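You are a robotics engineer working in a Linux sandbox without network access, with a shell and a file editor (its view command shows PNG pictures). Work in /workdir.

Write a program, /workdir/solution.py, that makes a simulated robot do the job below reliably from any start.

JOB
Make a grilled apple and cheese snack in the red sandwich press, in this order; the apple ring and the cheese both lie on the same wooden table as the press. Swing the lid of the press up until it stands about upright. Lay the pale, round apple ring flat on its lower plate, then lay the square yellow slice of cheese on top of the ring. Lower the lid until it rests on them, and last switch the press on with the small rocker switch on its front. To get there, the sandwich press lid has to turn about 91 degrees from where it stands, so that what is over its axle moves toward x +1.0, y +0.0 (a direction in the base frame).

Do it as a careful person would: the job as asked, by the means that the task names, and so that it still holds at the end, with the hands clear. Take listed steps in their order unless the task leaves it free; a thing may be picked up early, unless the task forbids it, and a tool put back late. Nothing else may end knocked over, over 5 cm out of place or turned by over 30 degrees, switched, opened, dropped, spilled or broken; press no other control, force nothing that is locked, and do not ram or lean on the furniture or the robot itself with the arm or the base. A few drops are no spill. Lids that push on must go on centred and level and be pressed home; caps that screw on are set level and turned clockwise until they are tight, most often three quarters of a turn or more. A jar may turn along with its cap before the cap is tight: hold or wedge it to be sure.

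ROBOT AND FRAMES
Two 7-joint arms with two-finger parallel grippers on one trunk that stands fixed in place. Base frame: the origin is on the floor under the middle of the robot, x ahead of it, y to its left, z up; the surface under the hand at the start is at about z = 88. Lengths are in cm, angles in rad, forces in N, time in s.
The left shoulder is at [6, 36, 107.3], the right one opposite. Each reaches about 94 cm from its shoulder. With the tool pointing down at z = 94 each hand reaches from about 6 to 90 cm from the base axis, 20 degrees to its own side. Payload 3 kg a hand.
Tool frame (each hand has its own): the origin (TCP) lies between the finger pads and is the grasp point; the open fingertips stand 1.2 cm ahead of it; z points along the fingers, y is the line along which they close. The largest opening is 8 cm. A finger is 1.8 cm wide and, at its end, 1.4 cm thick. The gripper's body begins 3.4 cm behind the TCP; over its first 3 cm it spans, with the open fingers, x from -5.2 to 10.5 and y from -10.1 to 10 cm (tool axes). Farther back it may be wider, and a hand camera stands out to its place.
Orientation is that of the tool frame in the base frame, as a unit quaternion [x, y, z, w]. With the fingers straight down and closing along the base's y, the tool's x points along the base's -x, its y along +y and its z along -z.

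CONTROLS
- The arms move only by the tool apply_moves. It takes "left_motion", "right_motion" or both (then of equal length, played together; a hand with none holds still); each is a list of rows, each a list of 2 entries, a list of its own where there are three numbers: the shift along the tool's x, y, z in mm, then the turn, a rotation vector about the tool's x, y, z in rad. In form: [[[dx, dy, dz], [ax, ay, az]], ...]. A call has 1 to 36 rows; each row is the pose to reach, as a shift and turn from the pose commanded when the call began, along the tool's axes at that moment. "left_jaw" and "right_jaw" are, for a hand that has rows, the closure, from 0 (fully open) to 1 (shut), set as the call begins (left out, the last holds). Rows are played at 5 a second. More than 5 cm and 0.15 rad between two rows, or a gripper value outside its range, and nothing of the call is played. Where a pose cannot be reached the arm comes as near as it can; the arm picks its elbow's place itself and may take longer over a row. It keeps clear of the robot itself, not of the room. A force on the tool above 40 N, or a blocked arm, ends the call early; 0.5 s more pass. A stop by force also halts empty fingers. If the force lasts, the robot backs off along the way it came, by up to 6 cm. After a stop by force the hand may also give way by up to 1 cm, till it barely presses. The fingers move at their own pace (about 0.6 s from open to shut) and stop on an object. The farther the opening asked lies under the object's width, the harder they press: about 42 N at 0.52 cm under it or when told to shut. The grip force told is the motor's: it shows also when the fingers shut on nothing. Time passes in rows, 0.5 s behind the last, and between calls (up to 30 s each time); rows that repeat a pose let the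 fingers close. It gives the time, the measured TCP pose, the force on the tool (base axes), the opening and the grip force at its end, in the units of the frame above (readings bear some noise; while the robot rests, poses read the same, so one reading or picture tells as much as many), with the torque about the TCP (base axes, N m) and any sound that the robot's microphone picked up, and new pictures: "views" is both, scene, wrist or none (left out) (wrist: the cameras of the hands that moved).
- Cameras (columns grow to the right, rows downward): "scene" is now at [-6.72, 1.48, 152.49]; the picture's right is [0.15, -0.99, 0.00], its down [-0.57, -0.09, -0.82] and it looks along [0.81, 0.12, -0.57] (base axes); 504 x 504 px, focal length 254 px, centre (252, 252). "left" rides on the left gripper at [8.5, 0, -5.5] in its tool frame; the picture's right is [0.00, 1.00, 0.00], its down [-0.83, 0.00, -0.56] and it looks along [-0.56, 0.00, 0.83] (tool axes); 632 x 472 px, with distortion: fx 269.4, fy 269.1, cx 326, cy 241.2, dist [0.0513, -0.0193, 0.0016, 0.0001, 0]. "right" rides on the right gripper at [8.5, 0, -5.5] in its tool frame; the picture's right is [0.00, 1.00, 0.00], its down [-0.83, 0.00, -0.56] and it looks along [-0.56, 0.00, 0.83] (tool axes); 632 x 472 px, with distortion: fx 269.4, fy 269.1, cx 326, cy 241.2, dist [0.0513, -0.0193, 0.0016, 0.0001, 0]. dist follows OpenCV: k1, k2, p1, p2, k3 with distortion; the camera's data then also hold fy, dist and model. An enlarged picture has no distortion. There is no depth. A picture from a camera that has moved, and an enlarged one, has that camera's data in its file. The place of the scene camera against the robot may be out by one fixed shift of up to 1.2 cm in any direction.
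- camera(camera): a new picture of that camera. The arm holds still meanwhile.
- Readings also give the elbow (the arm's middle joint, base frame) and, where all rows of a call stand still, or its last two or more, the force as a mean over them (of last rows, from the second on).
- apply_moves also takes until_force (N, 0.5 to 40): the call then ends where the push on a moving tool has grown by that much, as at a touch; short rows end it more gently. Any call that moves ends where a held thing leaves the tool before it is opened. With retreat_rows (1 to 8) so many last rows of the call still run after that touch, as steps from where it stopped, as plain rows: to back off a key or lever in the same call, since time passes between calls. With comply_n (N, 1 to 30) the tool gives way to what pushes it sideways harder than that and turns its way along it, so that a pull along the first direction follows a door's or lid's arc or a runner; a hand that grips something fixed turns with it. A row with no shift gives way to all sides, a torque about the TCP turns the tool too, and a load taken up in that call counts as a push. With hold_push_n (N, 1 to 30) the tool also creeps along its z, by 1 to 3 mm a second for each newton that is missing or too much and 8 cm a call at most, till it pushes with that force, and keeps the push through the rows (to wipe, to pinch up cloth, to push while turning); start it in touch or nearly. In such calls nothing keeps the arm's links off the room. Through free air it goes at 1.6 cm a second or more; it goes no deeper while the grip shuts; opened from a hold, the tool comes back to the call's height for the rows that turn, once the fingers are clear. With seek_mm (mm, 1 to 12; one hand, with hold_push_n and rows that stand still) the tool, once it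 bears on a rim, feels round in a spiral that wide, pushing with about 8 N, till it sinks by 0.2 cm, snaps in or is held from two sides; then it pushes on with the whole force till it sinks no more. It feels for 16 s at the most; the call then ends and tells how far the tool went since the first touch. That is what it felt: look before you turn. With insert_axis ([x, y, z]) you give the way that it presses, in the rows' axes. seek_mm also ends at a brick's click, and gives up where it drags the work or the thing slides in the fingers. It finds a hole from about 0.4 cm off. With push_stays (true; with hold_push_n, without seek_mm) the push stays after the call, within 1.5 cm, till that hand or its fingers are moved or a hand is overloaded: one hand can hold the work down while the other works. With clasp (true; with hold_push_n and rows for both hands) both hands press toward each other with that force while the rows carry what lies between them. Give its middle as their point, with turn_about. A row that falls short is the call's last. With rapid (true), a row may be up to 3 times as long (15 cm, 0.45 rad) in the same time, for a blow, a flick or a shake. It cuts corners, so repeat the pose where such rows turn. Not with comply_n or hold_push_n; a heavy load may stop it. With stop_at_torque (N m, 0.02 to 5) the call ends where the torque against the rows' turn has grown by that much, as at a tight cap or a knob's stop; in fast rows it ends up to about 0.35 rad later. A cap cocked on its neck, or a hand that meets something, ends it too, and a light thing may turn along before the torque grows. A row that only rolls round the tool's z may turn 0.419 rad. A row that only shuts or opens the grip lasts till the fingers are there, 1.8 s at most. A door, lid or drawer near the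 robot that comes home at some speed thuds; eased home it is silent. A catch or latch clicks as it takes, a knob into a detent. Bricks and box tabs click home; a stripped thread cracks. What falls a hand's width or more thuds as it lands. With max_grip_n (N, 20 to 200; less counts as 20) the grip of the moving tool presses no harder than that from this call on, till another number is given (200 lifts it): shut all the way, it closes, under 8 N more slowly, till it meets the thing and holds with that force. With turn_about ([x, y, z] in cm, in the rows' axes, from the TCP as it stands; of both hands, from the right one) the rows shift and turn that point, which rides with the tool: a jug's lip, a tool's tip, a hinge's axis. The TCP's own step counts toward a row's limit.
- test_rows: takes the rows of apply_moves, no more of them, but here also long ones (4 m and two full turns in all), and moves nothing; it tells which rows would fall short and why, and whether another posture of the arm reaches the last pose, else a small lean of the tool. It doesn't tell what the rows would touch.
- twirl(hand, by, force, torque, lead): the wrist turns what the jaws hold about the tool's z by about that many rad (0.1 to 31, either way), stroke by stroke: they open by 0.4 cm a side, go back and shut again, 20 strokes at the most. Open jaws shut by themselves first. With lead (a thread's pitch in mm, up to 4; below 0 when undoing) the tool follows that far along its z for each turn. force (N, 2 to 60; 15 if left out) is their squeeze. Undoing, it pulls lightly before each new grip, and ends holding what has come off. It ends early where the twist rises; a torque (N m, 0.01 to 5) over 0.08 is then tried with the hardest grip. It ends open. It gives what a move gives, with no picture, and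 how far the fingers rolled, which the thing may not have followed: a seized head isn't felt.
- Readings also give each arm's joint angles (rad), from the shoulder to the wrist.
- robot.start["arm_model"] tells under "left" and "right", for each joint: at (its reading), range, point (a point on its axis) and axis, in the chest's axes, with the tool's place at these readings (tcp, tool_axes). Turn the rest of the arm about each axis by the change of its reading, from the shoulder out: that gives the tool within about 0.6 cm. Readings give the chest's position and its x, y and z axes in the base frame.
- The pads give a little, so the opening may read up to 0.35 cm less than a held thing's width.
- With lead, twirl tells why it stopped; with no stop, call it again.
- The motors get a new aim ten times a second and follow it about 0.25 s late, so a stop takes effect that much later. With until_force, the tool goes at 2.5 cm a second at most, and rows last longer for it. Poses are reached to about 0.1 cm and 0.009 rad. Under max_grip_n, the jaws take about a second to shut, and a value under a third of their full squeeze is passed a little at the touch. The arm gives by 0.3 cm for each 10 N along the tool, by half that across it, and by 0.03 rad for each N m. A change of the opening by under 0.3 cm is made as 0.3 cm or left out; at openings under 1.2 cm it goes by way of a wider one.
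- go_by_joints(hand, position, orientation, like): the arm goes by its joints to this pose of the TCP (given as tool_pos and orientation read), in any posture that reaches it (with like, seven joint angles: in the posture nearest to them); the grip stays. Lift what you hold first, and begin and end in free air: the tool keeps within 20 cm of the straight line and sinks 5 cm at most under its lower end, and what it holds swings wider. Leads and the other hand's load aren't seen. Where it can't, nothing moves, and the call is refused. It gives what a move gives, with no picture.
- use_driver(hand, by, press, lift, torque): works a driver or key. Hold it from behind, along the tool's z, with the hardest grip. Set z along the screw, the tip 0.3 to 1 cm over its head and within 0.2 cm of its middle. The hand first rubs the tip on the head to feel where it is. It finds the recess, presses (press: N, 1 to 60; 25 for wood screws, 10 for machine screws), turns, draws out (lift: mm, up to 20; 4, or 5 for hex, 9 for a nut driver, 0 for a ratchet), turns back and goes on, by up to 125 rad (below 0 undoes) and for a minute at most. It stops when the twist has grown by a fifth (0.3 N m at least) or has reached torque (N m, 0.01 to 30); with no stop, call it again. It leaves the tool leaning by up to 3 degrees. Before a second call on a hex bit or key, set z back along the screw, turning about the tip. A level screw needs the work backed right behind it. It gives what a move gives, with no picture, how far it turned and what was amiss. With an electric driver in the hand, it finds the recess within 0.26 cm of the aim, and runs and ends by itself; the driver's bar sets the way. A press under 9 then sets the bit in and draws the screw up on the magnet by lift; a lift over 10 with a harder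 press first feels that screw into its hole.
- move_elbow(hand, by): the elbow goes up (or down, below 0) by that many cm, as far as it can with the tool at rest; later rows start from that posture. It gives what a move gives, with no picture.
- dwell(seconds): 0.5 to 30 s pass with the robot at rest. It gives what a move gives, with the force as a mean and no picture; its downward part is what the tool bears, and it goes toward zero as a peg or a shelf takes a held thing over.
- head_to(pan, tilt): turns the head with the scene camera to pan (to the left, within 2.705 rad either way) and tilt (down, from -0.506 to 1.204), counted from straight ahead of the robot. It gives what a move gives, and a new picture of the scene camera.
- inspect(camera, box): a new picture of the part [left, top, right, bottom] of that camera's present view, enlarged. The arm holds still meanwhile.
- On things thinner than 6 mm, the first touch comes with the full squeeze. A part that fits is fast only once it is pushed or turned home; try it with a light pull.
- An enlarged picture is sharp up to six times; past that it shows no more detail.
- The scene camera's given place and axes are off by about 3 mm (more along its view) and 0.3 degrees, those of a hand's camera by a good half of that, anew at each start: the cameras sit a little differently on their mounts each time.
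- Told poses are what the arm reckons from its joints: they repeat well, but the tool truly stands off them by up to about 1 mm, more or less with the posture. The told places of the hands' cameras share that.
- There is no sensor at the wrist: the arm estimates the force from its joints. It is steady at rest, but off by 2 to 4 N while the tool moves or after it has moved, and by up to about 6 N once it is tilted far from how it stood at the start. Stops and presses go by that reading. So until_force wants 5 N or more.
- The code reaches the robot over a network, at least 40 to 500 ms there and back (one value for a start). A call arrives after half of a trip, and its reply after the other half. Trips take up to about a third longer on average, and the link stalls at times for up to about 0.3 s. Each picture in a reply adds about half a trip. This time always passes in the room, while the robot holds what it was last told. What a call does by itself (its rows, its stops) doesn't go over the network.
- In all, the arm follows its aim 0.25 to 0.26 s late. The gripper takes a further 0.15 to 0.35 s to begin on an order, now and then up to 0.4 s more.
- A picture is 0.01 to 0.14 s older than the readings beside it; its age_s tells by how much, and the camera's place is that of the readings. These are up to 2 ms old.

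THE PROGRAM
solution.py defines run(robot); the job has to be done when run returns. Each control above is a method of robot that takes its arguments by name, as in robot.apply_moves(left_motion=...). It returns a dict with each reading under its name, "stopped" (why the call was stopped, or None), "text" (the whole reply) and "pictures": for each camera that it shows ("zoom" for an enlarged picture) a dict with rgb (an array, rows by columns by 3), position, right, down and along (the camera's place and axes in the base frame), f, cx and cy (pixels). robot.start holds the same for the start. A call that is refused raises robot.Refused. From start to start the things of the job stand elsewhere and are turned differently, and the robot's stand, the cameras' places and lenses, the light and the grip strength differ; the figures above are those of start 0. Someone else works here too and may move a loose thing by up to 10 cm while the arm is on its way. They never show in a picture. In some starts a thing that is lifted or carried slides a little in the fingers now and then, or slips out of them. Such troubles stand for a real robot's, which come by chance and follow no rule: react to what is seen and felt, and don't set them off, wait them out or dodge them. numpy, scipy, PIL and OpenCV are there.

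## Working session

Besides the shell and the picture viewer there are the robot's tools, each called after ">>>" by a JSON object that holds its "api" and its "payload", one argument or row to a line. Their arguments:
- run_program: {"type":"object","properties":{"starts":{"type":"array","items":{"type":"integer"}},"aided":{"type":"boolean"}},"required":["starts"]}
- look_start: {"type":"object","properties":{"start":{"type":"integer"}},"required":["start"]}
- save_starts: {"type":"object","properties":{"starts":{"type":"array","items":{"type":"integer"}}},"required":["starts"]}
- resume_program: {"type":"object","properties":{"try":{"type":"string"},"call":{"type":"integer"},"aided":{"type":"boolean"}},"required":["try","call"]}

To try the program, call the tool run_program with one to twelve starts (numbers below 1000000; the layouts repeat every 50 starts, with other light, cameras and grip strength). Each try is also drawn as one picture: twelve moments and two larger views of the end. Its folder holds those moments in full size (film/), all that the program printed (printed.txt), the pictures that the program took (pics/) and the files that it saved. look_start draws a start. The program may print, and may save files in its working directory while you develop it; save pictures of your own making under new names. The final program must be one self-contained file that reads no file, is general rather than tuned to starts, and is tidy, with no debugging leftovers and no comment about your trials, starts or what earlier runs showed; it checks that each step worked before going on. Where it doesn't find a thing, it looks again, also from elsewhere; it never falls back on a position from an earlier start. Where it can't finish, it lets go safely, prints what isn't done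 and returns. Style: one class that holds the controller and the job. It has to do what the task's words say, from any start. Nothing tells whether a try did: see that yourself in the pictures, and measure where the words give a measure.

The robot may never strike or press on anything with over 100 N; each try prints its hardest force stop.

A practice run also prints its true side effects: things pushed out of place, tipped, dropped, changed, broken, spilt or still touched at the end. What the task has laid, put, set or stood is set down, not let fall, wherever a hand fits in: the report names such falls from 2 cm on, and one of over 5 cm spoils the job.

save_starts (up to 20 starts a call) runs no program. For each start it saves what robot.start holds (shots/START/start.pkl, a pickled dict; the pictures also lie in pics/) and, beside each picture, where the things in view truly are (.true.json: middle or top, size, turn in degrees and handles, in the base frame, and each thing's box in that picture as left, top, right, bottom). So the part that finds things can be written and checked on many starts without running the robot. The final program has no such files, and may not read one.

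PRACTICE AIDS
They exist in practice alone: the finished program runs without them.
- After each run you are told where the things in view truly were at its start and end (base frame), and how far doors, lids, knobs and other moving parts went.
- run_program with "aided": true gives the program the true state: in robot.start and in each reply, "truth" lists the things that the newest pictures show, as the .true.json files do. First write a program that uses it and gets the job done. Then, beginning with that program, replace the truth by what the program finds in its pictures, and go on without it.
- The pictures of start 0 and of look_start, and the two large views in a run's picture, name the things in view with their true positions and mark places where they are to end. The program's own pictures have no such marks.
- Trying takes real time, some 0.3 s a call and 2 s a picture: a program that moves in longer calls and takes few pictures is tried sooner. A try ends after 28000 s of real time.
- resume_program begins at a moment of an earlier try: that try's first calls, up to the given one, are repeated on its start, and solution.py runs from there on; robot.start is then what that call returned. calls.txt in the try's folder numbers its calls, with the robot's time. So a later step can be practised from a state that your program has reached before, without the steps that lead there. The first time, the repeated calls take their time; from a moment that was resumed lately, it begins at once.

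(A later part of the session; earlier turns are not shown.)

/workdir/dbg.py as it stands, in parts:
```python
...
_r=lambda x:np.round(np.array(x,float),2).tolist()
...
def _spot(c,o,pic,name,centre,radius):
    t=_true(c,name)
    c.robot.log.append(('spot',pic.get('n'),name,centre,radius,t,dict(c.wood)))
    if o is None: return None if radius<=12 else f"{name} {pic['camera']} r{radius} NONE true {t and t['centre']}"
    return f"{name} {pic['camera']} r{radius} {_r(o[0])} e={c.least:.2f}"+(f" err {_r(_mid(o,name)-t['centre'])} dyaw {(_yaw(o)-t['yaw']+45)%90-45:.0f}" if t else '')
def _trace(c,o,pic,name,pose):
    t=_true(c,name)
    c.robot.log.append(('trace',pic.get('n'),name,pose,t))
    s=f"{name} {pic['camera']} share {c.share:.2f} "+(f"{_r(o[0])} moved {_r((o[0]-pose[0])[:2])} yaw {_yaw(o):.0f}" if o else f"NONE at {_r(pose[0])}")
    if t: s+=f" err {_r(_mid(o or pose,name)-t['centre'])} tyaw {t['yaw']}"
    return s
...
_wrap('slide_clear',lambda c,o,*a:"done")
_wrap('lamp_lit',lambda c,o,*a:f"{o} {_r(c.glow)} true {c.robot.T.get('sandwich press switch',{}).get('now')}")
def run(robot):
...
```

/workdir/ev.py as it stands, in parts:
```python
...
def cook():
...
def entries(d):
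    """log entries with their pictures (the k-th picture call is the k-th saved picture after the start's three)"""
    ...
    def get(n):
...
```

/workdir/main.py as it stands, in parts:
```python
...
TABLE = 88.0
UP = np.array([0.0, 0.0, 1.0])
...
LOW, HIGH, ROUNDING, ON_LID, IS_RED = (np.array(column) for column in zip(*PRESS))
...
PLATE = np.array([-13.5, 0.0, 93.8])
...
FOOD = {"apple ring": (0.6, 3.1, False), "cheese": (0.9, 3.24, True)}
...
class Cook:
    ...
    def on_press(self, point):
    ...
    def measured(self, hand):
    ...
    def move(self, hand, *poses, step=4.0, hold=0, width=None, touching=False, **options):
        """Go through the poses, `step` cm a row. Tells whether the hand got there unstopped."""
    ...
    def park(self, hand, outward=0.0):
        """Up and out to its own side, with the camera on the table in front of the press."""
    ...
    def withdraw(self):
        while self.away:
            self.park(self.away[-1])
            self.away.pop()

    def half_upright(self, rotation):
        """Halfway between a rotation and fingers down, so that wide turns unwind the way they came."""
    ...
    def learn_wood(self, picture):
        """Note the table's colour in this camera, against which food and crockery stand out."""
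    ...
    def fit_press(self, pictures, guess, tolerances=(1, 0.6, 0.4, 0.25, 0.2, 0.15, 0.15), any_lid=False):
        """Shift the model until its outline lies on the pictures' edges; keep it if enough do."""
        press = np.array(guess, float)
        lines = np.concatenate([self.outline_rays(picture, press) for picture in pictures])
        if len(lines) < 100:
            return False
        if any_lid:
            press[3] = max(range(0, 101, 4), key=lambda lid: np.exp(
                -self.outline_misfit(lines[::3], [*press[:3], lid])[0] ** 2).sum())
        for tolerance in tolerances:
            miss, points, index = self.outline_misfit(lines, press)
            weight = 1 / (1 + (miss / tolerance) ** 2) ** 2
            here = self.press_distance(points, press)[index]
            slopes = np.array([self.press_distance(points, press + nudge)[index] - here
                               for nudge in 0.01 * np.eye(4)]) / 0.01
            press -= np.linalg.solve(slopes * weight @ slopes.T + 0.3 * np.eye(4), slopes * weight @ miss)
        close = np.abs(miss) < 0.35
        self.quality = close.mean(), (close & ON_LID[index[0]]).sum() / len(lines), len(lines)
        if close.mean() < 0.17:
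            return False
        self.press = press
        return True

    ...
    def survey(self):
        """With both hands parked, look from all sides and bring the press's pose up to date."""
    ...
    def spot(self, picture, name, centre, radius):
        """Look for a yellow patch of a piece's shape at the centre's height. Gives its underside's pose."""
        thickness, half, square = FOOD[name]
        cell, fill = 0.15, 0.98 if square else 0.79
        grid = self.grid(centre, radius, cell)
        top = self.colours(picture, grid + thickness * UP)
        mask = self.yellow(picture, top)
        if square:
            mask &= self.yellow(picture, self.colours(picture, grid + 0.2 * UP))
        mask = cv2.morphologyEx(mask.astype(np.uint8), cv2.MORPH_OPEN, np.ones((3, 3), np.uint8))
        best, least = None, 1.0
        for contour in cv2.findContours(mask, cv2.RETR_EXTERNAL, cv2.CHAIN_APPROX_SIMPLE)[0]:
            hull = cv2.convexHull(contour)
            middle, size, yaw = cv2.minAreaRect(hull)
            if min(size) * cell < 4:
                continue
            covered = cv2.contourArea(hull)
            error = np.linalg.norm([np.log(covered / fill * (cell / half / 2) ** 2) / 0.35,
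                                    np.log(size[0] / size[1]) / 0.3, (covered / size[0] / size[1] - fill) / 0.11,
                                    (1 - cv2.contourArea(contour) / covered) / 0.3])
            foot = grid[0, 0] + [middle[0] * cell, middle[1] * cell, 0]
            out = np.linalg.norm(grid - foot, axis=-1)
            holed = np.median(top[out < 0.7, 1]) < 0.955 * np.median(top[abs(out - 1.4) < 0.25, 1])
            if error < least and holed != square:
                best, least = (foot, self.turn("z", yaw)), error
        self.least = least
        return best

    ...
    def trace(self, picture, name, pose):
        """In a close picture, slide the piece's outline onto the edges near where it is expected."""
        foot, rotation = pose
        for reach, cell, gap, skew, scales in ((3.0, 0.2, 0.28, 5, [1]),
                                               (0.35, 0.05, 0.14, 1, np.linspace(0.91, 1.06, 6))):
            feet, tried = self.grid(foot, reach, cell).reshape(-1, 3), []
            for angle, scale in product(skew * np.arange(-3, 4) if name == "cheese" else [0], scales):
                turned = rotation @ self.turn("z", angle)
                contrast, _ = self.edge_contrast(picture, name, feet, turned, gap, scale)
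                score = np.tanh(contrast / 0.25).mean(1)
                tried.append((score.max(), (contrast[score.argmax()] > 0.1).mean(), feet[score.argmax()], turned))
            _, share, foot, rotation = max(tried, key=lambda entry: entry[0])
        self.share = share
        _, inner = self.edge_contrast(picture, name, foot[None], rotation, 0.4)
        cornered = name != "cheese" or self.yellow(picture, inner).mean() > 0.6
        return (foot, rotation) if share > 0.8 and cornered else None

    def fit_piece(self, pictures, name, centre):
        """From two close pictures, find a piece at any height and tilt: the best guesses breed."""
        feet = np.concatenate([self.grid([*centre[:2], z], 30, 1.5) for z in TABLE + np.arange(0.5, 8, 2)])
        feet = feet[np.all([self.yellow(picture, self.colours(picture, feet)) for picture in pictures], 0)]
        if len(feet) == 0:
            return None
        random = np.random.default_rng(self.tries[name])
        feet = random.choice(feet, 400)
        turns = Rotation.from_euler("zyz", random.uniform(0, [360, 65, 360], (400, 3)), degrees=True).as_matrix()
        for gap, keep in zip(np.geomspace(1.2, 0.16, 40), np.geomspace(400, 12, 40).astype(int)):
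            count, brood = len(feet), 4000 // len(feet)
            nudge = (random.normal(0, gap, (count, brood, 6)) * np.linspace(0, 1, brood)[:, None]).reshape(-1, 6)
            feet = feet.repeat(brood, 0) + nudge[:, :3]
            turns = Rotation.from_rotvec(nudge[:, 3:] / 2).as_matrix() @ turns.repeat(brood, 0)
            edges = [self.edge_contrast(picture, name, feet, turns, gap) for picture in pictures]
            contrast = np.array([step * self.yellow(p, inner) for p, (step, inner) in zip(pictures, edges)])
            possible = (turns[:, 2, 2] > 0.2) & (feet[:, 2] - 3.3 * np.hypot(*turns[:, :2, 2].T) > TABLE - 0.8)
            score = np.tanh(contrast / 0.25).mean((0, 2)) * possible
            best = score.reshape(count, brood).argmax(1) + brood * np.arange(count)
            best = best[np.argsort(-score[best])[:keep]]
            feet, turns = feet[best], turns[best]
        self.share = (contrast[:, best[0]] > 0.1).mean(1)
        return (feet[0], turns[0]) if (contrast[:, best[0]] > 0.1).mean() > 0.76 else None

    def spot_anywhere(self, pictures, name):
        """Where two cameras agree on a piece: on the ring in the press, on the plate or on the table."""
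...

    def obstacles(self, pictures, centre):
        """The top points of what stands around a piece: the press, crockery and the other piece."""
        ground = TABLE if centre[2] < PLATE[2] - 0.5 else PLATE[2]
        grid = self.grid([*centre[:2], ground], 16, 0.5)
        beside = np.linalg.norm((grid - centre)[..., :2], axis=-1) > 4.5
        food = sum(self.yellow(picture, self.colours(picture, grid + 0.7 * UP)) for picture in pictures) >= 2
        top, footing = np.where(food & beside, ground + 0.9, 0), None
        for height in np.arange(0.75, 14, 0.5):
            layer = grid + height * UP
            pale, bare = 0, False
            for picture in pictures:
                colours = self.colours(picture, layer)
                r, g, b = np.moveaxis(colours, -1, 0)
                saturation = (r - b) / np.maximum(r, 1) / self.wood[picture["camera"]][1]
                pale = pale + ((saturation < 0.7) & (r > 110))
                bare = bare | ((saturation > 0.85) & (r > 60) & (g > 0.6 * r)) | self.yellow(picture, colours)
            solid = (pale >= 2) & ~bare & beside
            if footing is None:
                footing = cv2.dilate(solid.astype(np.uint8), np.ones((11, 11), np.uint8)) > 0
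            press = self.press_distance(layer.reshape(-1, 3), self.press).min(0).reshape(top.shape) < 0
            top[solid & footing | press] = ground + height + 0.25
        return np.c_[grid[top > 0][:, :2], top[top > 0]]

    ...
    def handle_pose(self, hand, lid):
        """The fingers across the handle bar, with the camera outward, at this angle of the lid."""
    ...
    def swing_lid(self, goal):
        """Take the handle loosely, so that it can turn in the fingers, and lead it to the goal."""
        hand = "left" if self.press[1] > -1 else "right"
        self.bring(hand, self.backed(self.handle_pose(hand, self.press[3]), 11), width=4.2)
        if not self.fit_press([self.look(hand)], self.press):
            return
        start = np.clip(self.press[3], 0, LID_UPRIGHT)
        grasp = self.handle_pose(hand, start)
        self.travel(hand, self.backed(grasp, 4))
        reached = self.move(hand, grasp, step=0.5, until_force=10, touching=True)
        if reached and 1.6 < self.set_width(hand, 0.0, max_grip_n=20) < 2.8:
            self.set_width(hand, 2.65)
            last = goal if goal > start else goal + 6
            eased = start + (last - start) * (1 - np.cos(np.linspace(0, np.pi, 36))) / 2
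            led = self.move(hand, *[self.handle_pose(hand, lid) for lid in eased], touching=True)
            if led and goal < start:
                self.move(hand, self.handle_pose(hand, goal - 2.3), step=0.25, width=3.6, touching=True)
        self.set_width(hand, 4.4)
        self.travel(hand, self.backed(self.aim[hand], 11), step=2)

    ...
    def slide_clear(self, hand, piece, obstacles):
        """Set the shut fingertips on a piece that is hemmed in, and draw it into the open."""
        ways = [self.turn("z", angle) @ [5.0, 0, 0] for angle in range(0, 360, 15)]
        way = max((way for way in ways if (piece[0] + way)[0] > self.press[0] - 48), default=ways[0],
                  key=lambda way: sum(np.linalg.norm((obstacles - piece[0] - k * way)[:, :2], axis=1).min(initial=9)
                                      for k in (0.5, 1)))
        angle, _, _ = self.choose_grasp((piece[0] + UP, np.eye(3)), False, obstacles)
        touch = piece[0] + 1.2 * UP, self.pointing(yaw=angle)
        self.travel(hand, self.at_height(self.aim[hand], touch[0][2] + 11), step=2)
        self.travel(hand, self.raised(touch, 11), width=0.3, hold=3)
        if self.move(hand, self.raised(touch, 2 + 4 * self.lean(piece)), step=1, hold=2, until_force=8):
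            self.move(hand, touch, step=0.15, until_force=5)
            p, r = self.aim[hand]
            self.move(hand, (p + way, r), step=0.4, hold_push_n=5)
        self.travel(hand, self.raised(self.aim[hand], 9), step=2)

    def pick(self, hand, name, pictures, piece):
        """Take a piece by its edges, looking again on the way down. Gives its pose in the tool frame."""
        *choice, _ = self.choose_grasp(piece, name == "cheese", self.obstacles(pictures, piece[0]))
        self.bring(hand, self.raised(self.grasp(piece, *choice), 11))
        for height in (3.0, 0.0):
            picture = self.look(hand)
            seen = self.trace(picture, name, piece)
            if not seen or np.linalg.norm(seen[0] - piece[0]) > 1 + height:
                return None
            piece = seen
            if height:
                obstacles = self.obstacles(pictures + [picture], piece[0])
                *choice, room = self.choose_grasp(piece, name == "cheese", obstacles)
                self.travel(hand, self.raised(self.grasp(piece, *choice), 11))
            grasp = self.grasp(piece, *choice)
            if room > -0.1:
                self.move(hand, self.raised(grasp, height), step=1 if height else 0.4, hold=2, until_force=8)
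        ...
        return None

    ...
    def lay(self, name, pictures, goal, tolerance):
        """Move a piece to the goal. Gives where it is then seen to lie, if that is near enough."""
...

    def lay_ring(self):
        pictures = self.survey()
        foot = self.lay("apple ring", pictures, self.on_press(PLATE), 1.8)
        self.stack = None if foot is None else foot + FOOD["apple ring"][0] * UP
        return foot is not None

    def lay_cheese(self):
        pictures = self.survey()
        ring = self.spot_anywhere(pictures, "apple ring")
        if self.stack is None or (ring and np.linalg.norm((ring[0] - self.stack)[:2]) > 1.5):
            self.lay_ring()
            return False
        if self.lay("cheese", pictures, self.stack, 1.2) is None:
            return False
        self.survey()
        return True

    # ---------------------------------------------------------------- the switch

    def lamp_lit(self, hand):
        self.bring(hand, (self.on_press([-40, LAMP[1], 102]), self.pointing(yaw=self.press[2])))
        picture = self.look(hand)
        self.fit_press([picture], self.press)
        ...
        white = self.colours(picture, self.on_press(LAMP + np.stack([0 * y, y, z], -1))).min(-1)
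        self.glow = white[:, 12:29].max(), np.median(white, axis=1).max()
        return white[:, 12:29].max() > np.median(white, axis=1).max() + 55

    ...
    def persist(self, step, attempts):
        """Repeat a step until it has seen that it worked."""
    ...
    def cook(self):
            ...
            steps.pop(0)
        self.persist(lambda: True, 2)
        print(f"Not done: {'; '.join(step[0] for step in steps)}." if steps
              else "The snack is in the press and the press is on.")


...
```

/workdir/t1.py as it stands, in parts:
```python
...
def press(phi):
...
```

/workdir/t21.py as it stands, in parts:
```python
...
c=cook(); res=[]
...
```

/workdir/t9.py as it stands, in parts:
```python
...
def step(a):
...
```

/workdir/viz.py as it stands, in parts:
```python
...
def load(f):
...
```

```bash
cd /workdir; sed -E 's/q=\[[^]]*\]//' runs/020_start206/log.txt | cut -c1-170 | sed -n '58,165p'
```

```text
#55 t=122 l n=7 [70.13, 4.68, 97.79] F[-1.4, 0.6, 1.6] w=0.0 g=2.6   
#56 t=125 l n=7 [70.13, 4.68, 97.79] F[-1.7, 0.5, 1.8] w=8.0 g=0.0   
#57 t=127 l n=7 [70.11, 4.67, 106.79] F[-1.9, 0.7, 0.0] w=8.0 g=0.1   
   > trace cheese left share 1.00 [67.47, 3.04, 94.4] moved [-3.2, -1.8] yaw 3 err [-0.03, -0.16, 0.05] tyaw 95.0 (0.2s)
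#59 t=132 l n=17 [33.95, 36.02, 129.98] F[-1.6, 0.9, 0.1] w=8.0 g=0.1   
   > fit_press True ['l', 'r'] [84.34, 5.16, 0.7, 100.39] err [0.04, 0.16, 0.7, 0.39] q [0.32, 0.16, 1682.0] (0.5s)
   > spot apple ring left r42 NONE true [70.7, 5.0, 94.1] (0.1s)
   > spot apple ring right r42 NONE true [70.7, 5.0, 94.1] (0.0s)
   > spot apple ring scene r42 NONE true [70.7, 5.0, 94.1] (0.0s)
   > spot cheese left r42 NONE true [67.5, 3.2, 94.8] (0.1s)
   > spot cheese right r42 NONE true [67.5, 3.2, 94.8] (0.0s)
   > spot cheese scene r42 NONE true [67.5, 3.2, 94.8] (0.0s)
#63 t=137 l n=16 [52.36, -5.17, 111.79] F[-2.0, 1.7, 0.4] w=8.0 g=0.0   
#64 t=139 l n=3 [52.37, -5.2, 111.95] F[-2.9, 0.4, 1.9] w=8.0 g=0.0   
#65 t=140 l n=3 [52.36, -5.21, 111.95] F[-2.4, 0.5, 1.0] w=8.0 g=0.0   
#67 t=142 l n=7 [52.26, 14.73, 112.0] F[-3.2, 2.6, 0.4] w=8.0 g=0.0   
#69 t=146 l n=13 [33.93, 35.95, 129.88] F[-0.9, 0.8, 2.0] w=8.0 g=0.0   
   > fit_piece cheese share [0.8, 0.98] [67.24, 3.1, 95.13] normal [-0.11, -0.07, 0.99] true [67.5, 3.2, 94.8] (2.6s)
   > choose_grasp [4.23, 0.0] room -0.15 n=88 (0.0s)
#70 t=152 l n=16 [67.45, 3.39, 109.93] F[-2.6, 0.2, 1.7] w=8.0 g=0.1   
#71 t=155 l n=6 [67.2, 3.14, 106.83] F[-2.6, 1.9, 0.2] w=8.0 g=0.0   
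   > trace cheese left share 0.97 [67.34, 3.08, 94.68] moved [0.05, -0.05] yaw -176 err [-0.21, -0.15, 0.33] tyaw 95.0 (0.2s)
   > choose_grasp [4.23, 0.0] room -0.15 n=87 (0.0s)
#73 t=156 l n=1 [67.31, 3.01, 106.71] F[-2.7, 0.9, 1.1] w=8.0 g=0.0   
   > choose_grasp [30.0, 0.0] room 0.96 n=87 (0.0s)
#74 t=157 l n=1 [67.32, 3.03, 106.85] F[-2.2, 1.4, 1.5] w=8.0 g=0.0   
#75 t=159 l n=7 [67.37, 3.06, 106.88] F[-1.7, 2.1, -0.4] w=3.29 g=0.0   
#76 t=164 l n=11 [67.31, 3.11, 98.47] F[-1.6, 0.5, 2.0] w=0.31 g=0.1   
#77 t=168 l n=18 [67.43, 3.1, 96.53] F[-2.9, 0.2, 2.8] w=0.31 g=0.0  STOP stopped in row 17 (left hand): the force on the tool changed by as much as was asked; the comman
#78 t=171 l n=13 [62.57, 4.32, 96.5] F[-0.1, 0.9, 6.1] w=0.31 g=0.1   
#79 t=173 l n=5 [62.59, 4.39, 105.33] F[-1.6, 0.7, 1.9] w=0.31 g=0.0   
   > slide_clear done (0.0s)
#80 t=177 l n=17 [33.9, 35.86, 129.9] F[-2.3, 0.6, 1.9] w=8.0 g=0.1   
   > fit_press True ['l', 'r'] [84.29, 5.17, 0.87, 100.51] err [-0.01, 0.17, 0.87, 0.51] q [0.32, 0.16, 1639.0] (0.5s)
   > spot apple ring left r12 [65.99, 5.78, 93.8] e=0.50 err [0.29, -0.42, 0.0] dyaw 19 (0.0s)
   > spot apple ring right r12 [65.52, 6.43, 93.8] e=0.59 err [-0.18, 0.23, 0.0] dyaw 37 (0.0s)
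   > fit_press True ['l', 'r'] [84.32, 5.08, 0.53, 100.14] err [0.02, 0.08, 0.53, 0.14] q [0.33, 0.16, 1634.0] (0.5s)
   > spot apple ring left r12 [66.17, 5.78, 93.8] e=0.53 err [0.47, -0.42, 0.0] dyaw 19 (0.0s)
   > spot apple ring right r12 [65.39, 6.32, 93.8] e=0.71 err [-0.31, 0.12, 0.0] dyaw 34 (0.0s)
   > choose_grasp [0.0, 0.0] room 1.50 n=59 (0.0s)
#87 t=184 l n=16 [66.07, 5.82, 109.99] F[-3.0, -0.3, 1.4] w=8.0 g=0.0   
#88 t=186 l n=6 [66.17, 5.78, 106.2] F[-1.3, 0.7, 0.0] w=8.0 g=0.0   
   > trace apple ring left share 1.00 [65.72, 6.13, 93.8] moved [-0.45, 0.35] yaw 45 err [0.02, -0.07, 0.0] tyaw -154.0 (0.0s)
   > choose_grasp [0.0, 0.0] room 1.50 n=62 (0.0s)
#90 t=188 l n=1 [65.72, 6.09, 106.16] F[-1.5, 0.4, 0.5] w=8.0 g=0.0   
#91 t=192 l n=11 [65.74, 6.17, 98.13] F[-1.6, 2.1, 2.3] w=8.0 g=0.2   
   > trace apple ring left share 1.00 [65.87, 6.03, 93.8] moved [0.15, -0.1] yaw 45 err [0.17, -0.17, 0.0] tyaw -154.0 (0.0s)
#93 t=195 l n=10 [65.81, 6.02, 95.16] F[-2.6, 0.9, 0.1] w=8.0 g=0.2   
#94 t=198 l n=7 [65.8, 6.02, 95.17] F[-2.5, 0.9, 0.2] w=5.64 g=18.4   
#95 t=200 l n=7 [70.74, 4.99, 97.12] F[-3.6, 1.0, 1.1] w=5.64 g=18.3   
#96 t=202 l n=7 [70.73, 4.99, 97.13] F[-3.6, 0.9, 1.1] w=5.64 g=19.0   
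#97 t=204 l n=7 [70.76, 4.92, 95.26] F[-1.2, -0.8, 0.8] w=5.64 g=18.6   
#98 t=207 l n=7 [70.76, 4.92, 95.27] F[-1.3, -0.7, 0.9] w=8.0 g=0.0   
#99 t=209 l n=7 [70.82, 4.91, 104.25] F[-1.5, 2.6, 1.0] w=8.0 g=0.1   
   > trace apple ring left share 1.00 [70.67, 4.75, 93.8] moved [-0.15, -0.2] yaw 1 err [0.07, -0.15, 0.0] tyaw -154.0 (0.0s)
#101 t=214 l n=18 [34.06, 35.96, 130.14] F[-0.4, 0.5, 1.4] w=8.0 g=0.1   
   > fit_press True ['l', 'r'] [84.26, 5.17, 0.89, 100.65] err [-0.04, 0.17, 0.89, 0.65] q [0.32, 0.17, 1655.0] (0.5s)
   > spot apple ring left r12 [71.09, 4.49, 93.8] e=0.47 err [0.49, -0.41, 0.0] dyaw 37 (0.0s)
   > spot apple ring right r12 [70.45, 4.97, 93.8] e=0.42 err [-0.15, 0.07, 0.0] dyaw 30 (0.0s)
   > spot apple ring scene r12 [72.77, 5.36, 93.8] e=0.81 err [2.17, 0.46, 0.0] dyaw 1 (0.0s)
#105 t=219 l n=16 [52.37, -5.17, 111.63] F[-1.2, 0.5, 1.9] w=8.0 g=0.0   
#106 t=220 l n=3 [52.25, -5.28, 112.04] F[-0.8, -0.1, 0.8] w=8.0 g=0.1   
#107 t=221 l n=3 [52.26, -5.29, 112.03] F[-0.9, -0.2, 0.7] w=8.0 g=0.0   
#109 t=224 l n=7 [52.38, 14.59, 111.93] F[-1.2, 0.2, 0.2] w=8.0 g=0.1   
#111 t=227 l n=13 [33.99, 35.94, 129.96] F[-1.0, 0.2, 0.2] w=8.0 g=0.1   
   > fit_piece cheese share [0.98, 1.0] [55.45, 3.86, 88.67] normal [0.04, 0.04, 1.0] true [55.6, 4.0, 88.4] (3.0s)
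   > choose_grasp [3.85, 1.0] room 0.93 n=1682 (0.1s)
#112 t=234 l n=15 [54.52, 3.86, 110.02] F[-0.7, 0.0, 0.5] w=8.0 g=0.1   
#113 t=239 l n=12 [54.44, 3.87, 100.34] F[-1.5, 0.1, -0.4] w=8.0 g=0.1   
   > trace cheese left share 1.00 [55.53, 3.9, 88.22] moved [0.1, 0.05] yaw -175 err [-0.05, -0.09, 0.27] tyaw 95.0 (0.2s)
   > choose_grasp [4.85, 1.0] room 1.17 n=1708 (0.1s)
#115 t=241 l n=1 [54.58, 3.77, 100.34] F[-1.9, 0.3, 0.6] w=8.0 g=0.1   
#116 t=245 l n=10 [54.55, 3.87, 92.4] F[-2.8, 1.1, 0.6] w=8.0 g=0.0   
   > trace cheese left share 0.98 [55.68, 3.9, 88.22] moved [0.15, 0.0] yaw -175 err [0.1, -0.09, 0.27] tyaw 95.0 (0.2s)
#118 t=248 l n=10 [54.77, 3.84, 89.27] F[-2.0, 0.7, 0.9] w=8.0 g=0.0   
#119 t=251 l n=7 [54.78, 3.84, 89.28] F[-2.0, 0.6, 0.9] w=6.48 g=18.4   
#120 t=254 l n=15 [69.77, 4.73, 97.75] F[-1.2, 2.3, 1.1] w=6.48 g=17.6   
#121 t=257 l n=7 [69.76, 4.74, 97.74] F[-1.3, 2.2, 0.9] w=6.48 g=17.8   
#122 t=259 l n=8 [69.76, 4.76, 96.02] F[-3.1, 0.2, 3.4] w=6.48 g=17.9  STOP stopped in row 7 (left hand): the force on the tool changed by as much as was asked; the comma
#123 t=260 l n=4 [69.84, 4.73, 95.98] F[-2.5, 0.5, 7.9] w=6.48 g=18.0   
#124 t=263 l n=7 [69.84, 4.73, 96.0] F[-1.8, 0.3, 1.4] w=7.97 g=0.0   
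#125 t=266 l n=7 [69.84, 4.81, 104.68] F[-2.0, 1.1, 0.5] w=7.97 g=0.1   
   > trace cheese left share 1.00 [70.62, 4.6, 94.4] moved [-0.05, -0.15] yaw 1 err [0.02, -0.2, -0.05] tyaw 91.0 (0.2s)
#127 t=270 l n=17 [34.05, 36.07, 130.05] F[-2.3, 0.5, 1.2] w=7.97 g=0.1   
   > fit_press True ['l', 'r'] [84.31, 5.15, 0.35, 100.4] err [0.01, 0.15, 0.35, 0.4] q [0.32, 0.17, 1668.0] (0.5s)
#131 t=276 l n=17 [81.92, 10.69, 129.45] F[-2.5, 1.6, -1.0] w=4.37 g=0.1   
#132 t=277 l n=3 [81.76, 10.64, 129.77] F[-0.8, 2.2, 0.0] w=4.37 g=0.1   
   > fit_press True ['l'] [83.74, 4.98, 0.29, 100.9] err [-0.56, -0.02, 0.29, 0.9] q [0.4, 0.36, 934.0] (0.2s)
#134 t=278 l n=2 [87.07, 10.47, 126.4] F[-2.3, 1.4, -0.6] w=4.37 g=0.0   
#135 t=281 l n=9 [90.5, 10.54, 124.33] F[-2.0, 1.3, -0.3] w=4.37 g=0.1   
#136 t=284 l n=7 [90.56, 10.53, 124.69] F[0.3, 1.7, 7.0] w=2.17 g=19.6   
#137 t=287 l n=7 [90.6, 10.54, 124.68] F[-3.0, 0.9, -0.4] w=2.67 g=0.0   
#138 t=295 l n=36 [54.4, 10.23, 101.01] F[-3.5, 0.5, -2.9] w=2.73 g=1.7   
#139 t=300 l n=18 [53.97, 10.28, 96.92] F[1.3, 1.0, 8.1] w=3.72 g=2.9   
#140 t=303 l n=7 [54.05, 10.26, 97.03] F[-0.3, -0.2, 0.0] w=4.37 g=0.1   
#141 t=305 l n=6 [47.56, 10.22, 105.75] F[0.3, 0.8, -0.2] w=4.37 g=0.0   
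#142 t=309 l n=17 [33.9, 35.86, 129.99] F[-0.6, -1.1, 1.0] w=7.97 g=0.2   
   > fit_press True ['l', 'r'] [84.18, 4.85, -0.48, 2.91] err [-0.12, -0.15, -0.48, -0.09] q [0.27, 0.15, 1571.0] (0.5s)
#146 t=313 r n=12 [34.01, -45.04, 129.98] F[0.5, -0.2, 0.6] w=8.0 g=0.0   
#147 t=319 l n=25 [47.64, -8.88, 109.85] F[-2.1, 1.6, -1.3] w=7.97 g=0.1   
#148 t=325 l n=16 [47.78, -8.98, 96.89] F[-1.3, 0.7, -1.1] w=7.97 g=0.0   
   > fit_press True ['l'] [84.6, 4.51, -1.63, 2.91] err [0.3, -0.49, -1.63, -0.09] q [0.35, 0.22, 985.0] (0.2s)
#150 t=331 l n=12 [56.18, -10.0, 91.51] F[-1.4, 1.4, 0.6] w=7.97 g=0.0   
#151 t=332 l n=5 [57.21, -10.17, 91.67] F[-6.4, 1.6, -0.5] w=7.97 g=0.0   
#152 t=334 l n=2 [57.22, -10.19, 91.45] F[-8.7, 3.4, 1.3] w=7.97 g=0.1   
#153 t=335 l n=2 [57.22, -10.24, 91.38] F[-8.5, 0.4, 2.5] w=7.97 g=0.2   
#154 t=336 l n=2 [57.38, -10.26, 91.3] F[-7.0, 0.2, -1.3] w=7.97 g=0.3   heard: click
#155 t=338 l n=9 [47.8, -8.65, 96.89] F[-0.5, 2.4, 0.4] w=7.97 g=0.2   
```

```bash
cd /workdir; cat > sh.py <<'E'
import glob,pickle,numpy as np,sys
for d in sorted(glob.glob('runs/*/log.pkl')):
    try: L=pickle.load(open(d,'rb'))
    except Exception as e: continue
    T=[np.array(l[2]) for l in L if l[0]=='fit' and l[2]]
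    if len(T)>3:
        s=T[-1]-T[0]
        if np.abs(s[:3]).max()>0.15: print(d, [np.round(t-T[0],1).tolist() for t in T])
print(len(glob.glob('runs/*/log.pkl')))
E
python sh.py; ls runs/020_start200
```

```text
runs/011_start56/log.pkl [[0.0, 0.0, 0.0, 0.0], [0.0, 0.0, 0.0, 0.0], [0.0, 0.0, 0.0, 0.0], [-0.1, 0.0, 0.0, 100.0], [-0.1, 0.0, 0.0, 100.0], [-0.1, 0.0, 0.0, 100.0], [-0.1, 0.0, 0.0, 100.0], [-0.1, 0.0, 0.0, 100.0], [-0.1, 0.0, 0.0, 100.0], [-0.1, 0.0, 0.0, 3.1], [-0.1, 0.0, 0.0, 3.1], [0.0, 0.1, 0.6, 2.8]]
runs/011_start57/log.pkl [[0.0, 0.0, 0.0, 0.0], [0.0, 0.0, 0.0, 0.0], [0.0, 0.0, 0.0, 0.0], [-0.1, 0.0, 0.0, 100.0], [-0.1, 0.0, 0.0, 100.0], [-0.1, 0.0, 0.0, 100.0], [-0.1, 0.0, 0.0, 100.0], [-0.1, 0.0, 0.0, 100.0], [0.0, 0.0, 0.0, 3.2], [0.0, 0.0, 0.0, 3.2], [0.0, 0.1, 0.6, 3.1]]
runs/016_start133/log.pkl [[0.0, 0.0, 0.0, 0.0], [0.0, 0.0, 0.0, 0.0], [0.0, 0.0, 0.0, 0.0], [0.0, 0.0, 0.0, 0.0], [-0.1, 0.0, 0.0, 100.0], [-0.1, 0.0, 0.0, 100.0], [-0.1, 0.0, 0.0, 100.0], [-0.1, 0.0, -0.6, 100.0], [-0.1, 0.0, -0.6, 100.0], [-0.1, 0.0, -0.6, 100.0]]
runs/020_start200/log.pkl [[0.0, 0.0, 0.0, 0.0], [0.0, 0.0, 0.0, 0.0], [0.0, 0.0, 0.0, 0.0], [0.0, 0.0, 0.0, 0.0], [0.0, 0.0, 0.0, 100.0], [0.0, 0.0, 0.0, 100.0], [0.0, 0.0, 0.0, 100.0], [0.0, 0.0, 0.0, 100.0], [0.0, 0.0, 0.0, 100.0], [-1.0, 0.9, 1.7, 3.3], [-1.0, 0.9, 1.7, 3.3], [-1.0, 0.9, 1.7, 3.3]]
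76
calls.txt
film
film.png
log.pkl
log.txt
pics
printed.txt
solution.py
```

```bash
cd /workdir; cat > patch5.py <<'E'
s=open('main.py').read()
def rep(a,b,n=1):
    global s
    assert s.count(a)==n,(a,s.count(a))
    s=s.replace(a,b)
# debugging attributes
rep("""        close = np.abs(miss) < 0.35
        self.quality = close.mean(), (close & ON_LID[index[0]]).sum() / len(lines), len(lines)
        if close.mean() < 0.17:
""","""        if (np.abs(miss) < 0.35).mean() < 0.17:
""")
rep("        self.least = least\n","")
rep("        self.share = share\n","")
rep("        self.share = (contrast[:, best[0]] > 0.1).mean(1)\n","")
rep("        self.glow = white[:, 12:29].max(), np.median(white, axis=1).max()\n","")
# height of the other piece
rep("def obstacles(self, pictures, centre):","def obstacles(self, pictures, name, centre):")
rep("""        top, footing = np.where(food & beside, ground + 0.9, 0), None
""","""        thickness = next(FOOD[other][0] for other in FOOD if other != name)
        top, footing = np.where(food & beside, ground + thickness, 0), None
""")
rep("self.obstacles(pictures, piece[0])","self.obstacles(pictures, name, piece[0])")
rep("self.obstacles(pictures + [picture], piece[0])","self.obstacles(pictures + [picture], name, piece[0])")
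# keep a piece on the plate when sliding it
rep("""        way = max((way for way in ways if (piece[0] + way)[0] > self.press[0] - 48), default=ways[0],
""","""        edge = self.press[0] - (48 if piece[0][2] < PLATE[2] - 0.5 else 17)
        way = max((way for way in ways if (piece[0] + way)[0] > edge), default=ways[0],
""")
# lead the lid back when it cannot go on
rep("""            led = self.move(hand, *[self.handle_pose(hand, lid) for lid in eased], touching=True)
            if led and goal < start:
""","""            arc = [self.handle_pose(hand, lid) for lid in eased]
            if not self.move(hand, *arc, touching=True):
                passed = np.argmin([np.linalg.norm(p - self.aim[hand][0]) for p, _ in arc])
                self.move(hand, *arc[passed::-1], step=1, touching=True)
            elif goal < start:
""")
rep('''"""Take the handle loosely, so that it can turn in the fingers, and lead it to the goal."""''',
    '''"""Take the handle loosely, so that it can turn in the fingers; lead it to the goal, or else back."""''')
rep("""    def lay_ring(self):
        pictures = self.survey()
        foot = self.lay("apple ring", pictures, self.on_press(PLATE), 1.8)
        self.stack = None if foot is None else foot + FOOD["apple ring"][0] * UP
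        return foot is not None

    def lay_cheese(self):
        pictures = self.survey()
        ring = self.spot_anywhere(pictures, "apple ring")
        if self.stack is None or (ring and np.linalg.norm((ring[0] - self.stack)[:2]) > 1.5):
            self.lay_ring()
            return False
        if self.lay("cheese", pictures, self.stack, 1.2) is None:
            return False
        self.survey()
        return True
""","""    def lay_ring(self):
        \"\"\"On the middle of the plate, or beside the cheese if that is in the way.\"\"\"
        pictures, self.stack = self.survey(), None
        cheese = self.spot_anywhere(pictures, "cheese")
        goal = max((self.on_press(PLATE + [0, y, 0]) for y in (0, 3, -3, 6, -6, 9, -9)),
                   key=lambda place: min(np.linalg.norm(place - cheese[0]), 9.5) if cheese else 0)
        foot = self.lay("apple ring", pictures, goal, 1.8)
        if foot is not None:
            self.stack = foot + FOOD["apple ring"][0] * UP
        return foot is not None

    def ring_astray(self, pictures):
        ring = self.spot_anywhere(pictures, "apple ring")
        return self.stack is None or bool(ring and np.linalg.norm((ring[0] - self.stack)[:2]) > 1.5)

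    def lay_cheese(self):
        pictures = self.survey()
        if self.ring_astray(pictures):
            self.lay_ring()
            return False
        return self.lay("cheese", pictures, self.stack, 1.2) is not None and not self.ring_astray(self.survey())
""")
rep("""            self.park(self.away[-1])
            self.away.pop()
""","""            self.park(self.away[-1])
            self.away.pop()
        return True
""")
rep("""        self.persist(lambda: True, 2)
        print(f"Not done: {'; '.join(step[0] for step in steps)}." if steps
              else "The snack is in the press and the press is on.")
""","""        undone = [step[0] for step in steps]
        if not self.persist(self.withdraw, 2):
            undone.append("take the hands away")
        print(f"Not done: {'; '.join(undone)}." if undone else "The snack is in the press and the press is on.")
""")
open('main.py','w').write(s)
d=open('dbg.py').read()
d=d.replace(" e={c.least:.2f}","").replace(" share {c.share:.2f} "," ").replace(" {_r(c.glow)}","")
open('dbg.py','w').write(d)
E
python patch5.py; awk 'length>120' main.py; sed -n 1,40p t21.py; ls runs/020_start200/pics | head -50; python - <<'E'
import pickle
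L=pickle.load(open('/workdir/runs/020_start200/log.pkl','rb'))
for l in L: print(l[:3])
E
```

```text
from ev import *
from itertools import combinations
c=cook(); res=[]
for d in sorted(glob.glob('runs/01[13]_*')):
    log,get=entries(d); done=set(); s=d[9:]
    for e in log:
        if e[0]=='spot' and e[4]==42 and (e[1],e[2]) not in done and e[5] and e[5]['centre'][2]<89:
            try: pics=[get(e[1]+k) for k in range(3)]
            except KeyError: continue
            if [p['camera'] for p in pics]!=['left','right','scene']: continue
            done.add((e[1],e[2])); c.wood=e[6]
            f=[c.spot(p,e[2],e[3],42) for p in pics]
            s+=f" | {e[2][0]} "+' '.join('--' if o is None else '%.1f'%np.linalg.norm((o[0]-e[5]['centre'])[:2]) for o in f)
            g=[o for o in f if o]
            s+=' d=%.1f'%min([np.linalg.norm(a[0]-b[0]) for a,b in combinations(g,2)],default=99)
    print(s)
000_left.json
000_left.png
000_right.json
000_right.png
000_scene.json
000_scene.png
001_left.json
001_left.png
002_right.json
002_right.png
003_scene.json
003_scene.png
007_left.json
007_left.png
008_right.json
008_right.png
009_scene.json
009_scene.png
013_left.json
013_left.png
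025_left.json
025_left.png
026_right.json
026_right.png
027_scene.json
027_scene.png
028_left.json
028_left.png
029_right.json
029_right.png
030_scene.json
030_scene.png
034_left.json
034_left.png
039_left.json
039_left.png
050_left.json
050_left.png
052_left.json
052_left.png
053_right.json
053_right.png
055_scene.json
055_scene.png
059_left.json
059_left.png
063_left.json
063_left.png
074_left.json
074_left.png
('fit', [1, 2], [84.4, 5.0, np.float64(-0.0), -0.0])
('fit', [1, 2], [84.4, 5.0, np.float64(-0.0), -0.0])
('fit', [6, 7], [84.4, 5.0, np.float64(-0.0), -0.0])
('fit', [11], [84.4, 5.0, np.float64(-0.0), -0.0])
('fit', [20, 21], [84.4, 5.0, np.float64(-0.0), 100.0])
('fit', [23, 24], [84.4, 5.0, np.float64(-0.0), 100.0])
('spot', 23, 'apple ring')
('spot', 24, 'apple ring')
('spot', 25, 'apple ring')
('spot', 23, 'apple ring')
('spot', 24, 'apple ring')
('spot', 25, 'apple ring')
('trace', 28, 'apple ring')
('trace', 31, 'apple ring')
('trace', 39, 'apple ring')
('fit', [41, 42], [84.4, 5.0, np.float64(-0.0), 100.0])
('spot', 41, 'apple ring')
('spot', 42, 'apple ring')
('spot', 43, 'apple ring')
('spot', 41, 'cheese')
('spot', 42, 'cheese')
('spot', 43, 'cheese')
('spot', 41, 'cheese')
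('spot', 42, 'cheese')
('spot', 43, 'cheese')
('spot', 41, 'cheese')
('spot', 42, 'cheese')
('spot', 43, 'cheese')
('trace', 46, 'cheese')
('trace', 49, 'cheese')
('trace', 57, 'cheese')
('fit', [59, 60], [84.4, 5.0, np.float64(-0.0), 100.0])
('fit', [64], [84.4, 5.0, np.float64(-0.0), 100.0])
('fit', [74, 75], [83.4, 5.9, np.float64(1.7183580016554572), 3.3])
('fit', [80], [83.4, 5.9, np.float64(1.7183580016554572), 3.3])
('fit', [87], [83.4, 5.9, np.float64(1.7183580016554572), 3.3])
```

```bash
cd /workdir; cat ev.py; cat > t22.py <<'E'
from ev import *
c=cook(); n=0
for d in sorted(glob.glob('runs/0[12][0-9]_*')):
    try: log,get=entries(d)
    except Exception: continue
    tr=[i for i,e in enumerate(log) if e[0]=='trace' and e[2]=='cheese']
    if not tr: continue
    fits=[e for e in log[tr[-1]:] if e[0]=='fit' and len(e[1])==2]
    if not fits or fits[0][2][3]<90: continue
    e=fits[0]
    try: pics=[get(e[1][0]+k) for k in range(3)]
    except KeyError: print(d,'nopics'); continue
    c.press=np.array(e[2],float); c.wood={}
    for p in pics: c.learn_wood(p)
    out=[]
    for centre,r in [(c.on_press(PLATE),12),(c.on_press([-30,-4,TABLE]),42)]:
        for p in pics:
            o=c.spot(p,'apple ring',centre,r)
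            if o: out.append((p['camera'],r,np.round(o[0]-c.on_press(PLATE),1).tolist()))
    n+=1
    if out: print(d,out)
print(n)
E
python t22.py
```

```text
import pickle,glob,sys,numpy as np,cv2
from viz import load
from main import *
def cook():
    class F: start=pickle.load(open('shots/0/start.pkl','rb'))
    return Cook(F)
def entries(d):
    """log entries with their pictures (the k-th picture call is the k-th saved picture after the start's three)"""
    calls=[l.split() for l in open(d+'/calls.txt')]
    files=sorted(f for f in glob.glob(d+'/pics/*.png') if not f.split('/')[-1].startswith('000_'))
    idx=[int(c[0]) for c in calls if c[-1] in('camera','inspect','head_to')]
    pic=dict(zip(idx,files))
    def get(n):
        p=load(pic[n]); p['camera']=pic[n][:-4].split('_')[-1]; p['file']=pic[n]; return p
    return pickle.load(open(d+'/log.pkl','rb')),get
def yellow(c,p,centre,radius,h,hue):
    g=c.grid(centre,radius,.08); col=c.colours(p,g+h*UP); r,gg,b=np.moveaxis(col,-1,0)
    y=(gg-b-hue*(r-b))/(r+40)
    return np.hstack([col[:,:,::-1].astype(np.uint8),cv2.applyColorMap(np.clip(128+y*1000,0,255).astype(np.uint8),cv2.COLORMAP_JET)])
59
```

```bash
cd /workdir; cat > ex9.py <<'E'

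# ---- harness: cheese on the bare plate first; lid arcs cut short once each way
_seen=set()
_lr,_ra,_mv=Cook.lay_ring,Cook.ring_astray,Cook.move
def lr(s):
    if 'r' not in _seen:
        _seen.add('r'); s.stack=s.on_press(PLATE); return True
    return _lr(s)
def ra(s,p):
    if 'a' not in _seen:
        _seen.add('a'); return False
    return _ra(s,p)
def mv(s,hand,*poses,**k):
    if len(poses)==36:
        key=poses[0][0][2]>110
        if key not in _seen:
            _seen.add(key); _mv(s,hand,*poses[:18],**k); s.aim[hand]=s.measured(hand); return False
    return _mv(s,hand,*poses,**k)
Cook.lay_ring,Cook.ring_astray,Cook.move=lr,ra,mv
E
cat main.py dbg.py ex9.py > solution.py
```

```text
(no output)
```

>>> {"api": "run_program", "payload": {
  "starts": [202,208,209],
  "aided": true
}}

```text
start 202: the program ran to its end; ended at 331 s after 148 calls; force stops 0; side effects: none; picture: runs/021_start202/film.png
truly, at the start (base frame, cm): sandwich press lid middle [70.3, -5.0, 97.3], turned to -0.0 degrees (shut 0.0, open 100.0); apple ring middle [53.1, -14.7, 88.3], turned -164.0 degrees; raclette cheese middle [37.0, -4.4, 88.4], turned -18.0 degrees; sandwich press switch middle [58.9, -16.0, 90.8], turned to -7.0 degrees (shut -7.0, open 7.0)
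truly, at the end (base frame, cm): sandwich press lid middle [70.4, -5.0, 98.1], turned to 3.1 degrees (shut 0.0, open 100.0); sandwich press switch middle [58.9, -16.0, 90.7], turned to 7.0 degrees (shut -7.0, open 7.0); white egg middle [37.0, -28.0, 94.2], turned -91.0 degrees; white egg middle [44.0, -28.0, 94.2], turned -91.0 degrees; chilled dough ball middle [40.1, 36.9, 89.6], turned -91.0 degrees; egg cup middle [37.0, -28.0, 90.2], turned -90.0 degrees; chilled dough ball middle [40.1, 42.7, 89.6], turned -91.0 degrees; chilled dough ball middle [45.6, 36.9, 89.6], turned -91.0 degrees; egg cup middle [44.0, -28.0, 90.2], turned -90.0 degrees; baking bowl middle [45.0, -47.0, 91.0], turned 144.0 degrees; chilled dough ball middle [45.6, 42.7, 89.6], turned -91.0 degrees; chilled dough ball middle [40.1, 48.5, 89.6], turned -91.0 degrees; dough tray middle [43.0, 43.0, 89.0], turned -90.0 degrees; nut mill crank middle [66.6, -47.0, 102.5], turned to 0.0 degrees (shut 0.0, open 360.0); chilled dough ball middle [45.6, 48.5, 89.6], turned -91.0 degrees
truly, parts that move: sandwich press lid turns from 0 (shut) to 100 (open) degrees: -0 at the start, -0 to 100 on the way, 3.1 at the end; sandwich press switch turns from -7 (shut) to 7 (open) degrees: -7 at the start, -7 to 7 on the way, 7 at the end; nut mill crank turns from 0 (shut) to 360 (open) degrees: 0 at the start, 0 to 0 on the way, 0 at the end; top tin drawer slides from 0 (shut) to 410 (open) mm: 0 at the start, 0 to 0 on the way, 0 at the end; wafer iron dial turns from 0 (shut) to 60 (open) degrees: 0 at the start, 0 to 0 on the way, 0 at the end; middle tin drawer slides from 0 (shut) to 410 (open) mm: 0 at the start, 0 to 0 on the way, 0 at the end
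The snack is in the press and the press is on.

start 208: the program ran to its end; ended at 361 s after 135 calls; force stops 0; side effects: none; picture: runs/021_start208/film.png
truly, at the start (base frame, cm): sandwich press lid middle [65.3, 10.0, 97.3], turned to -0.0 degrees (shut 0.0, open 100.0); apple ring middle [47.6, -14.4, 88.3], turned -141.0 degrees; raclette cheese middle [33.1, 11.7, 88.4], turned -89.0 degrees; sandwich press switch middle [53.9, -1.0, 90.8], turned to -7.0 degrees (shut -7.0, open 7.0); nut mill crank middle [61.6, -32.0, 102.5], turned to 0.0 degrees (shut 0.0, open 360.0); white egg middle [39.0, -13.0, 94.2], turned -91.0 degrees; white egg middle [32.0, -13.0, 94.2], turned -91.0 degrees
truly, at the end (base frame, cm): sandwich press lid middle [65.4, 10.0, 98.1], turned to 3.1 degrees (shut 0.0, open 100.0); sandwich press switch middle [53.9, -1.0, 90.7], turned to 7.0 degrees (shut -7.0, open 7.0); nut mill crank middle [61.6, -32.0, 102.5], turned to 0.0 degrees (shut 0.0, open 360.0); baking bowl middle [40.0, -32.0, 91.0], turned 144.0 degrees; wafer plate middle [37.0, 28.0, 89.2], turned -90.0 degrees; white egg middle [32.0, -13.0, 94.2], turned -91.0 degrees; white egg middle [39.0, -13.0, 94.2], turned -91.0 degrees; chilled dough ball middle [35.1, 51.9, 89.6], turned -91.0 degrees; chilled dough ball middle [40.6, 51.9, 89.6], turned -91.0 degrees
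truly, parts that move: sandwich press lid turns from 0 (shut) to 100 (open) degrees: -0 at the start, -0 to 100 on the way, 3.1 at the end; sandwich press switch turns from -7 (shut) to 7 (open) degrees: -7 at the start, -7 to 7 on the way, 7 at the end; nut mill crank turns from 0 (shut) to 360 (open) degrees: 0 at the start, 0 to 0 on the way, 0 at the end; wafer iron dial turns from 0 (shut) to 60 (open) degrees: 0 at the start, 0 to 0 on the way, 0 at the end; top tin drawer slides from 0 (shut) to 410 (open) mm: 0 at the start, 0 to 0 on the way, 0 at the end; wafer iron lid turns from 0 (shut) to 100 (open) degrees: -0 at the start, -0 to -0 on the way, -0 at the end; middle tin drawer slides from 0 (shut) to 410 (open) mm: 0 at the start, 0 to 0 on the way, 0 at the end
The snack is in the press and the press is on.

start 209: the program ran to its end; ended at 417 s after 169 calls; force stops 0; side effects: none; picture: runs/021_start209/film.png
truly, at the start (base frame, cm): sandwich press lid middle [65.3, -5.0, 97.3], turned to -0.0 degrees (shut 0.0, open 100.0); apple ring middle [47.1, -25.5, 88.3], turned -167.0 degrees; raclette cheese middle [48.5, -6.8, 88.4], turned 61.0 degrees; sandwich press switch middle [53.9, -16.0, 90.8], turned to -7.0 degrees (shut -7.0, open 7.0)
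truly, at the end (base frame, cm): sandwich press lid middle [65.5, -5.0, 98.1], turned to 3.2 degrees (shut 0.0, open 100.0); sandwich press switch middle [54.0, -16.0, 90.7], turned to 7.0 degrees (shut -7.0, open 7.0); white egg middle [32.0, -28.0, 94.2], turned -91.0 degrees; white egg middle [39.0, -28.0, 94.2], turned -91.0 degrees; nut mill crank middle [61.6, -47.0, 102.5], turned to 0.0 degrees (shut 0.0, open 360.0); chilled dough ball middle [35.1, 36.9, 89.6], turned -91.0 degrees; chilled dough ball middle [40.6, 36.9, 89.6], turned -91.0 degrees; chilled dough ball middle [35.1, 42.7, 89.6], turned -91.0 degrees; egg cup middle [32.0, -28.0, 90.2], turned -90.0 degrees; baking bowl middle [40.0, -47.0, 91.0], turned 144.0 degrees; egg cup middle [39.0, -28.0, 90.2], turned -90.0 degrees; chilled dough ball middle [40.6, 42.7, 89.6], turned -91.0 degrees; chilled dough ball middle [35.1, 48.5, 89.6], turned -91.0 degrees; dough tray middle [38.0, 43.0, 89.0], turned -90.0 degrees; chilled dough ball middle [40.6, 48.5, 89.6], turned -91.0 degrees; wafer iron dial middle [54.8, 34.5, 92.2], turned to 0.0 degrees (shut 0.0, open 60.0)
truly, parts that move: sandwich press lid turns from 0 (shut) to 100 (open) degrees: -0 at the start, -0 to 100 on the way, 3.2 at the end; sandwich press switch turns from -7 (shut) to 7 (open) degrees: -7 at the start, -7 to 7 on the way, 7 at the end; wafer iron dial turns from 0 (shut) to 60 (open) degrees: 0 at the start, 0 to 0 on the way, 0 at the end; nut mill crank turns from 0 (shut) to 360 (open) degrees: 0 at the start, 0 to 0 on the way, 0 at the end; top tin drawer slides from 0 (shut) to 410 (open) mm: 0 at the start, 0 to 0 on the way, 0 at the end; wafer iron lid turns from 0 (shut) to 100 (open) degrees: -0 at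 the start, -0 to -0 on the way, -0 at the end; middle tin drawer slides from 0 (shut) to 410 (open) mm: 0 at the start, 0 to 0 on the way, 0 at the end
The snack is in the press and the press is on.
```

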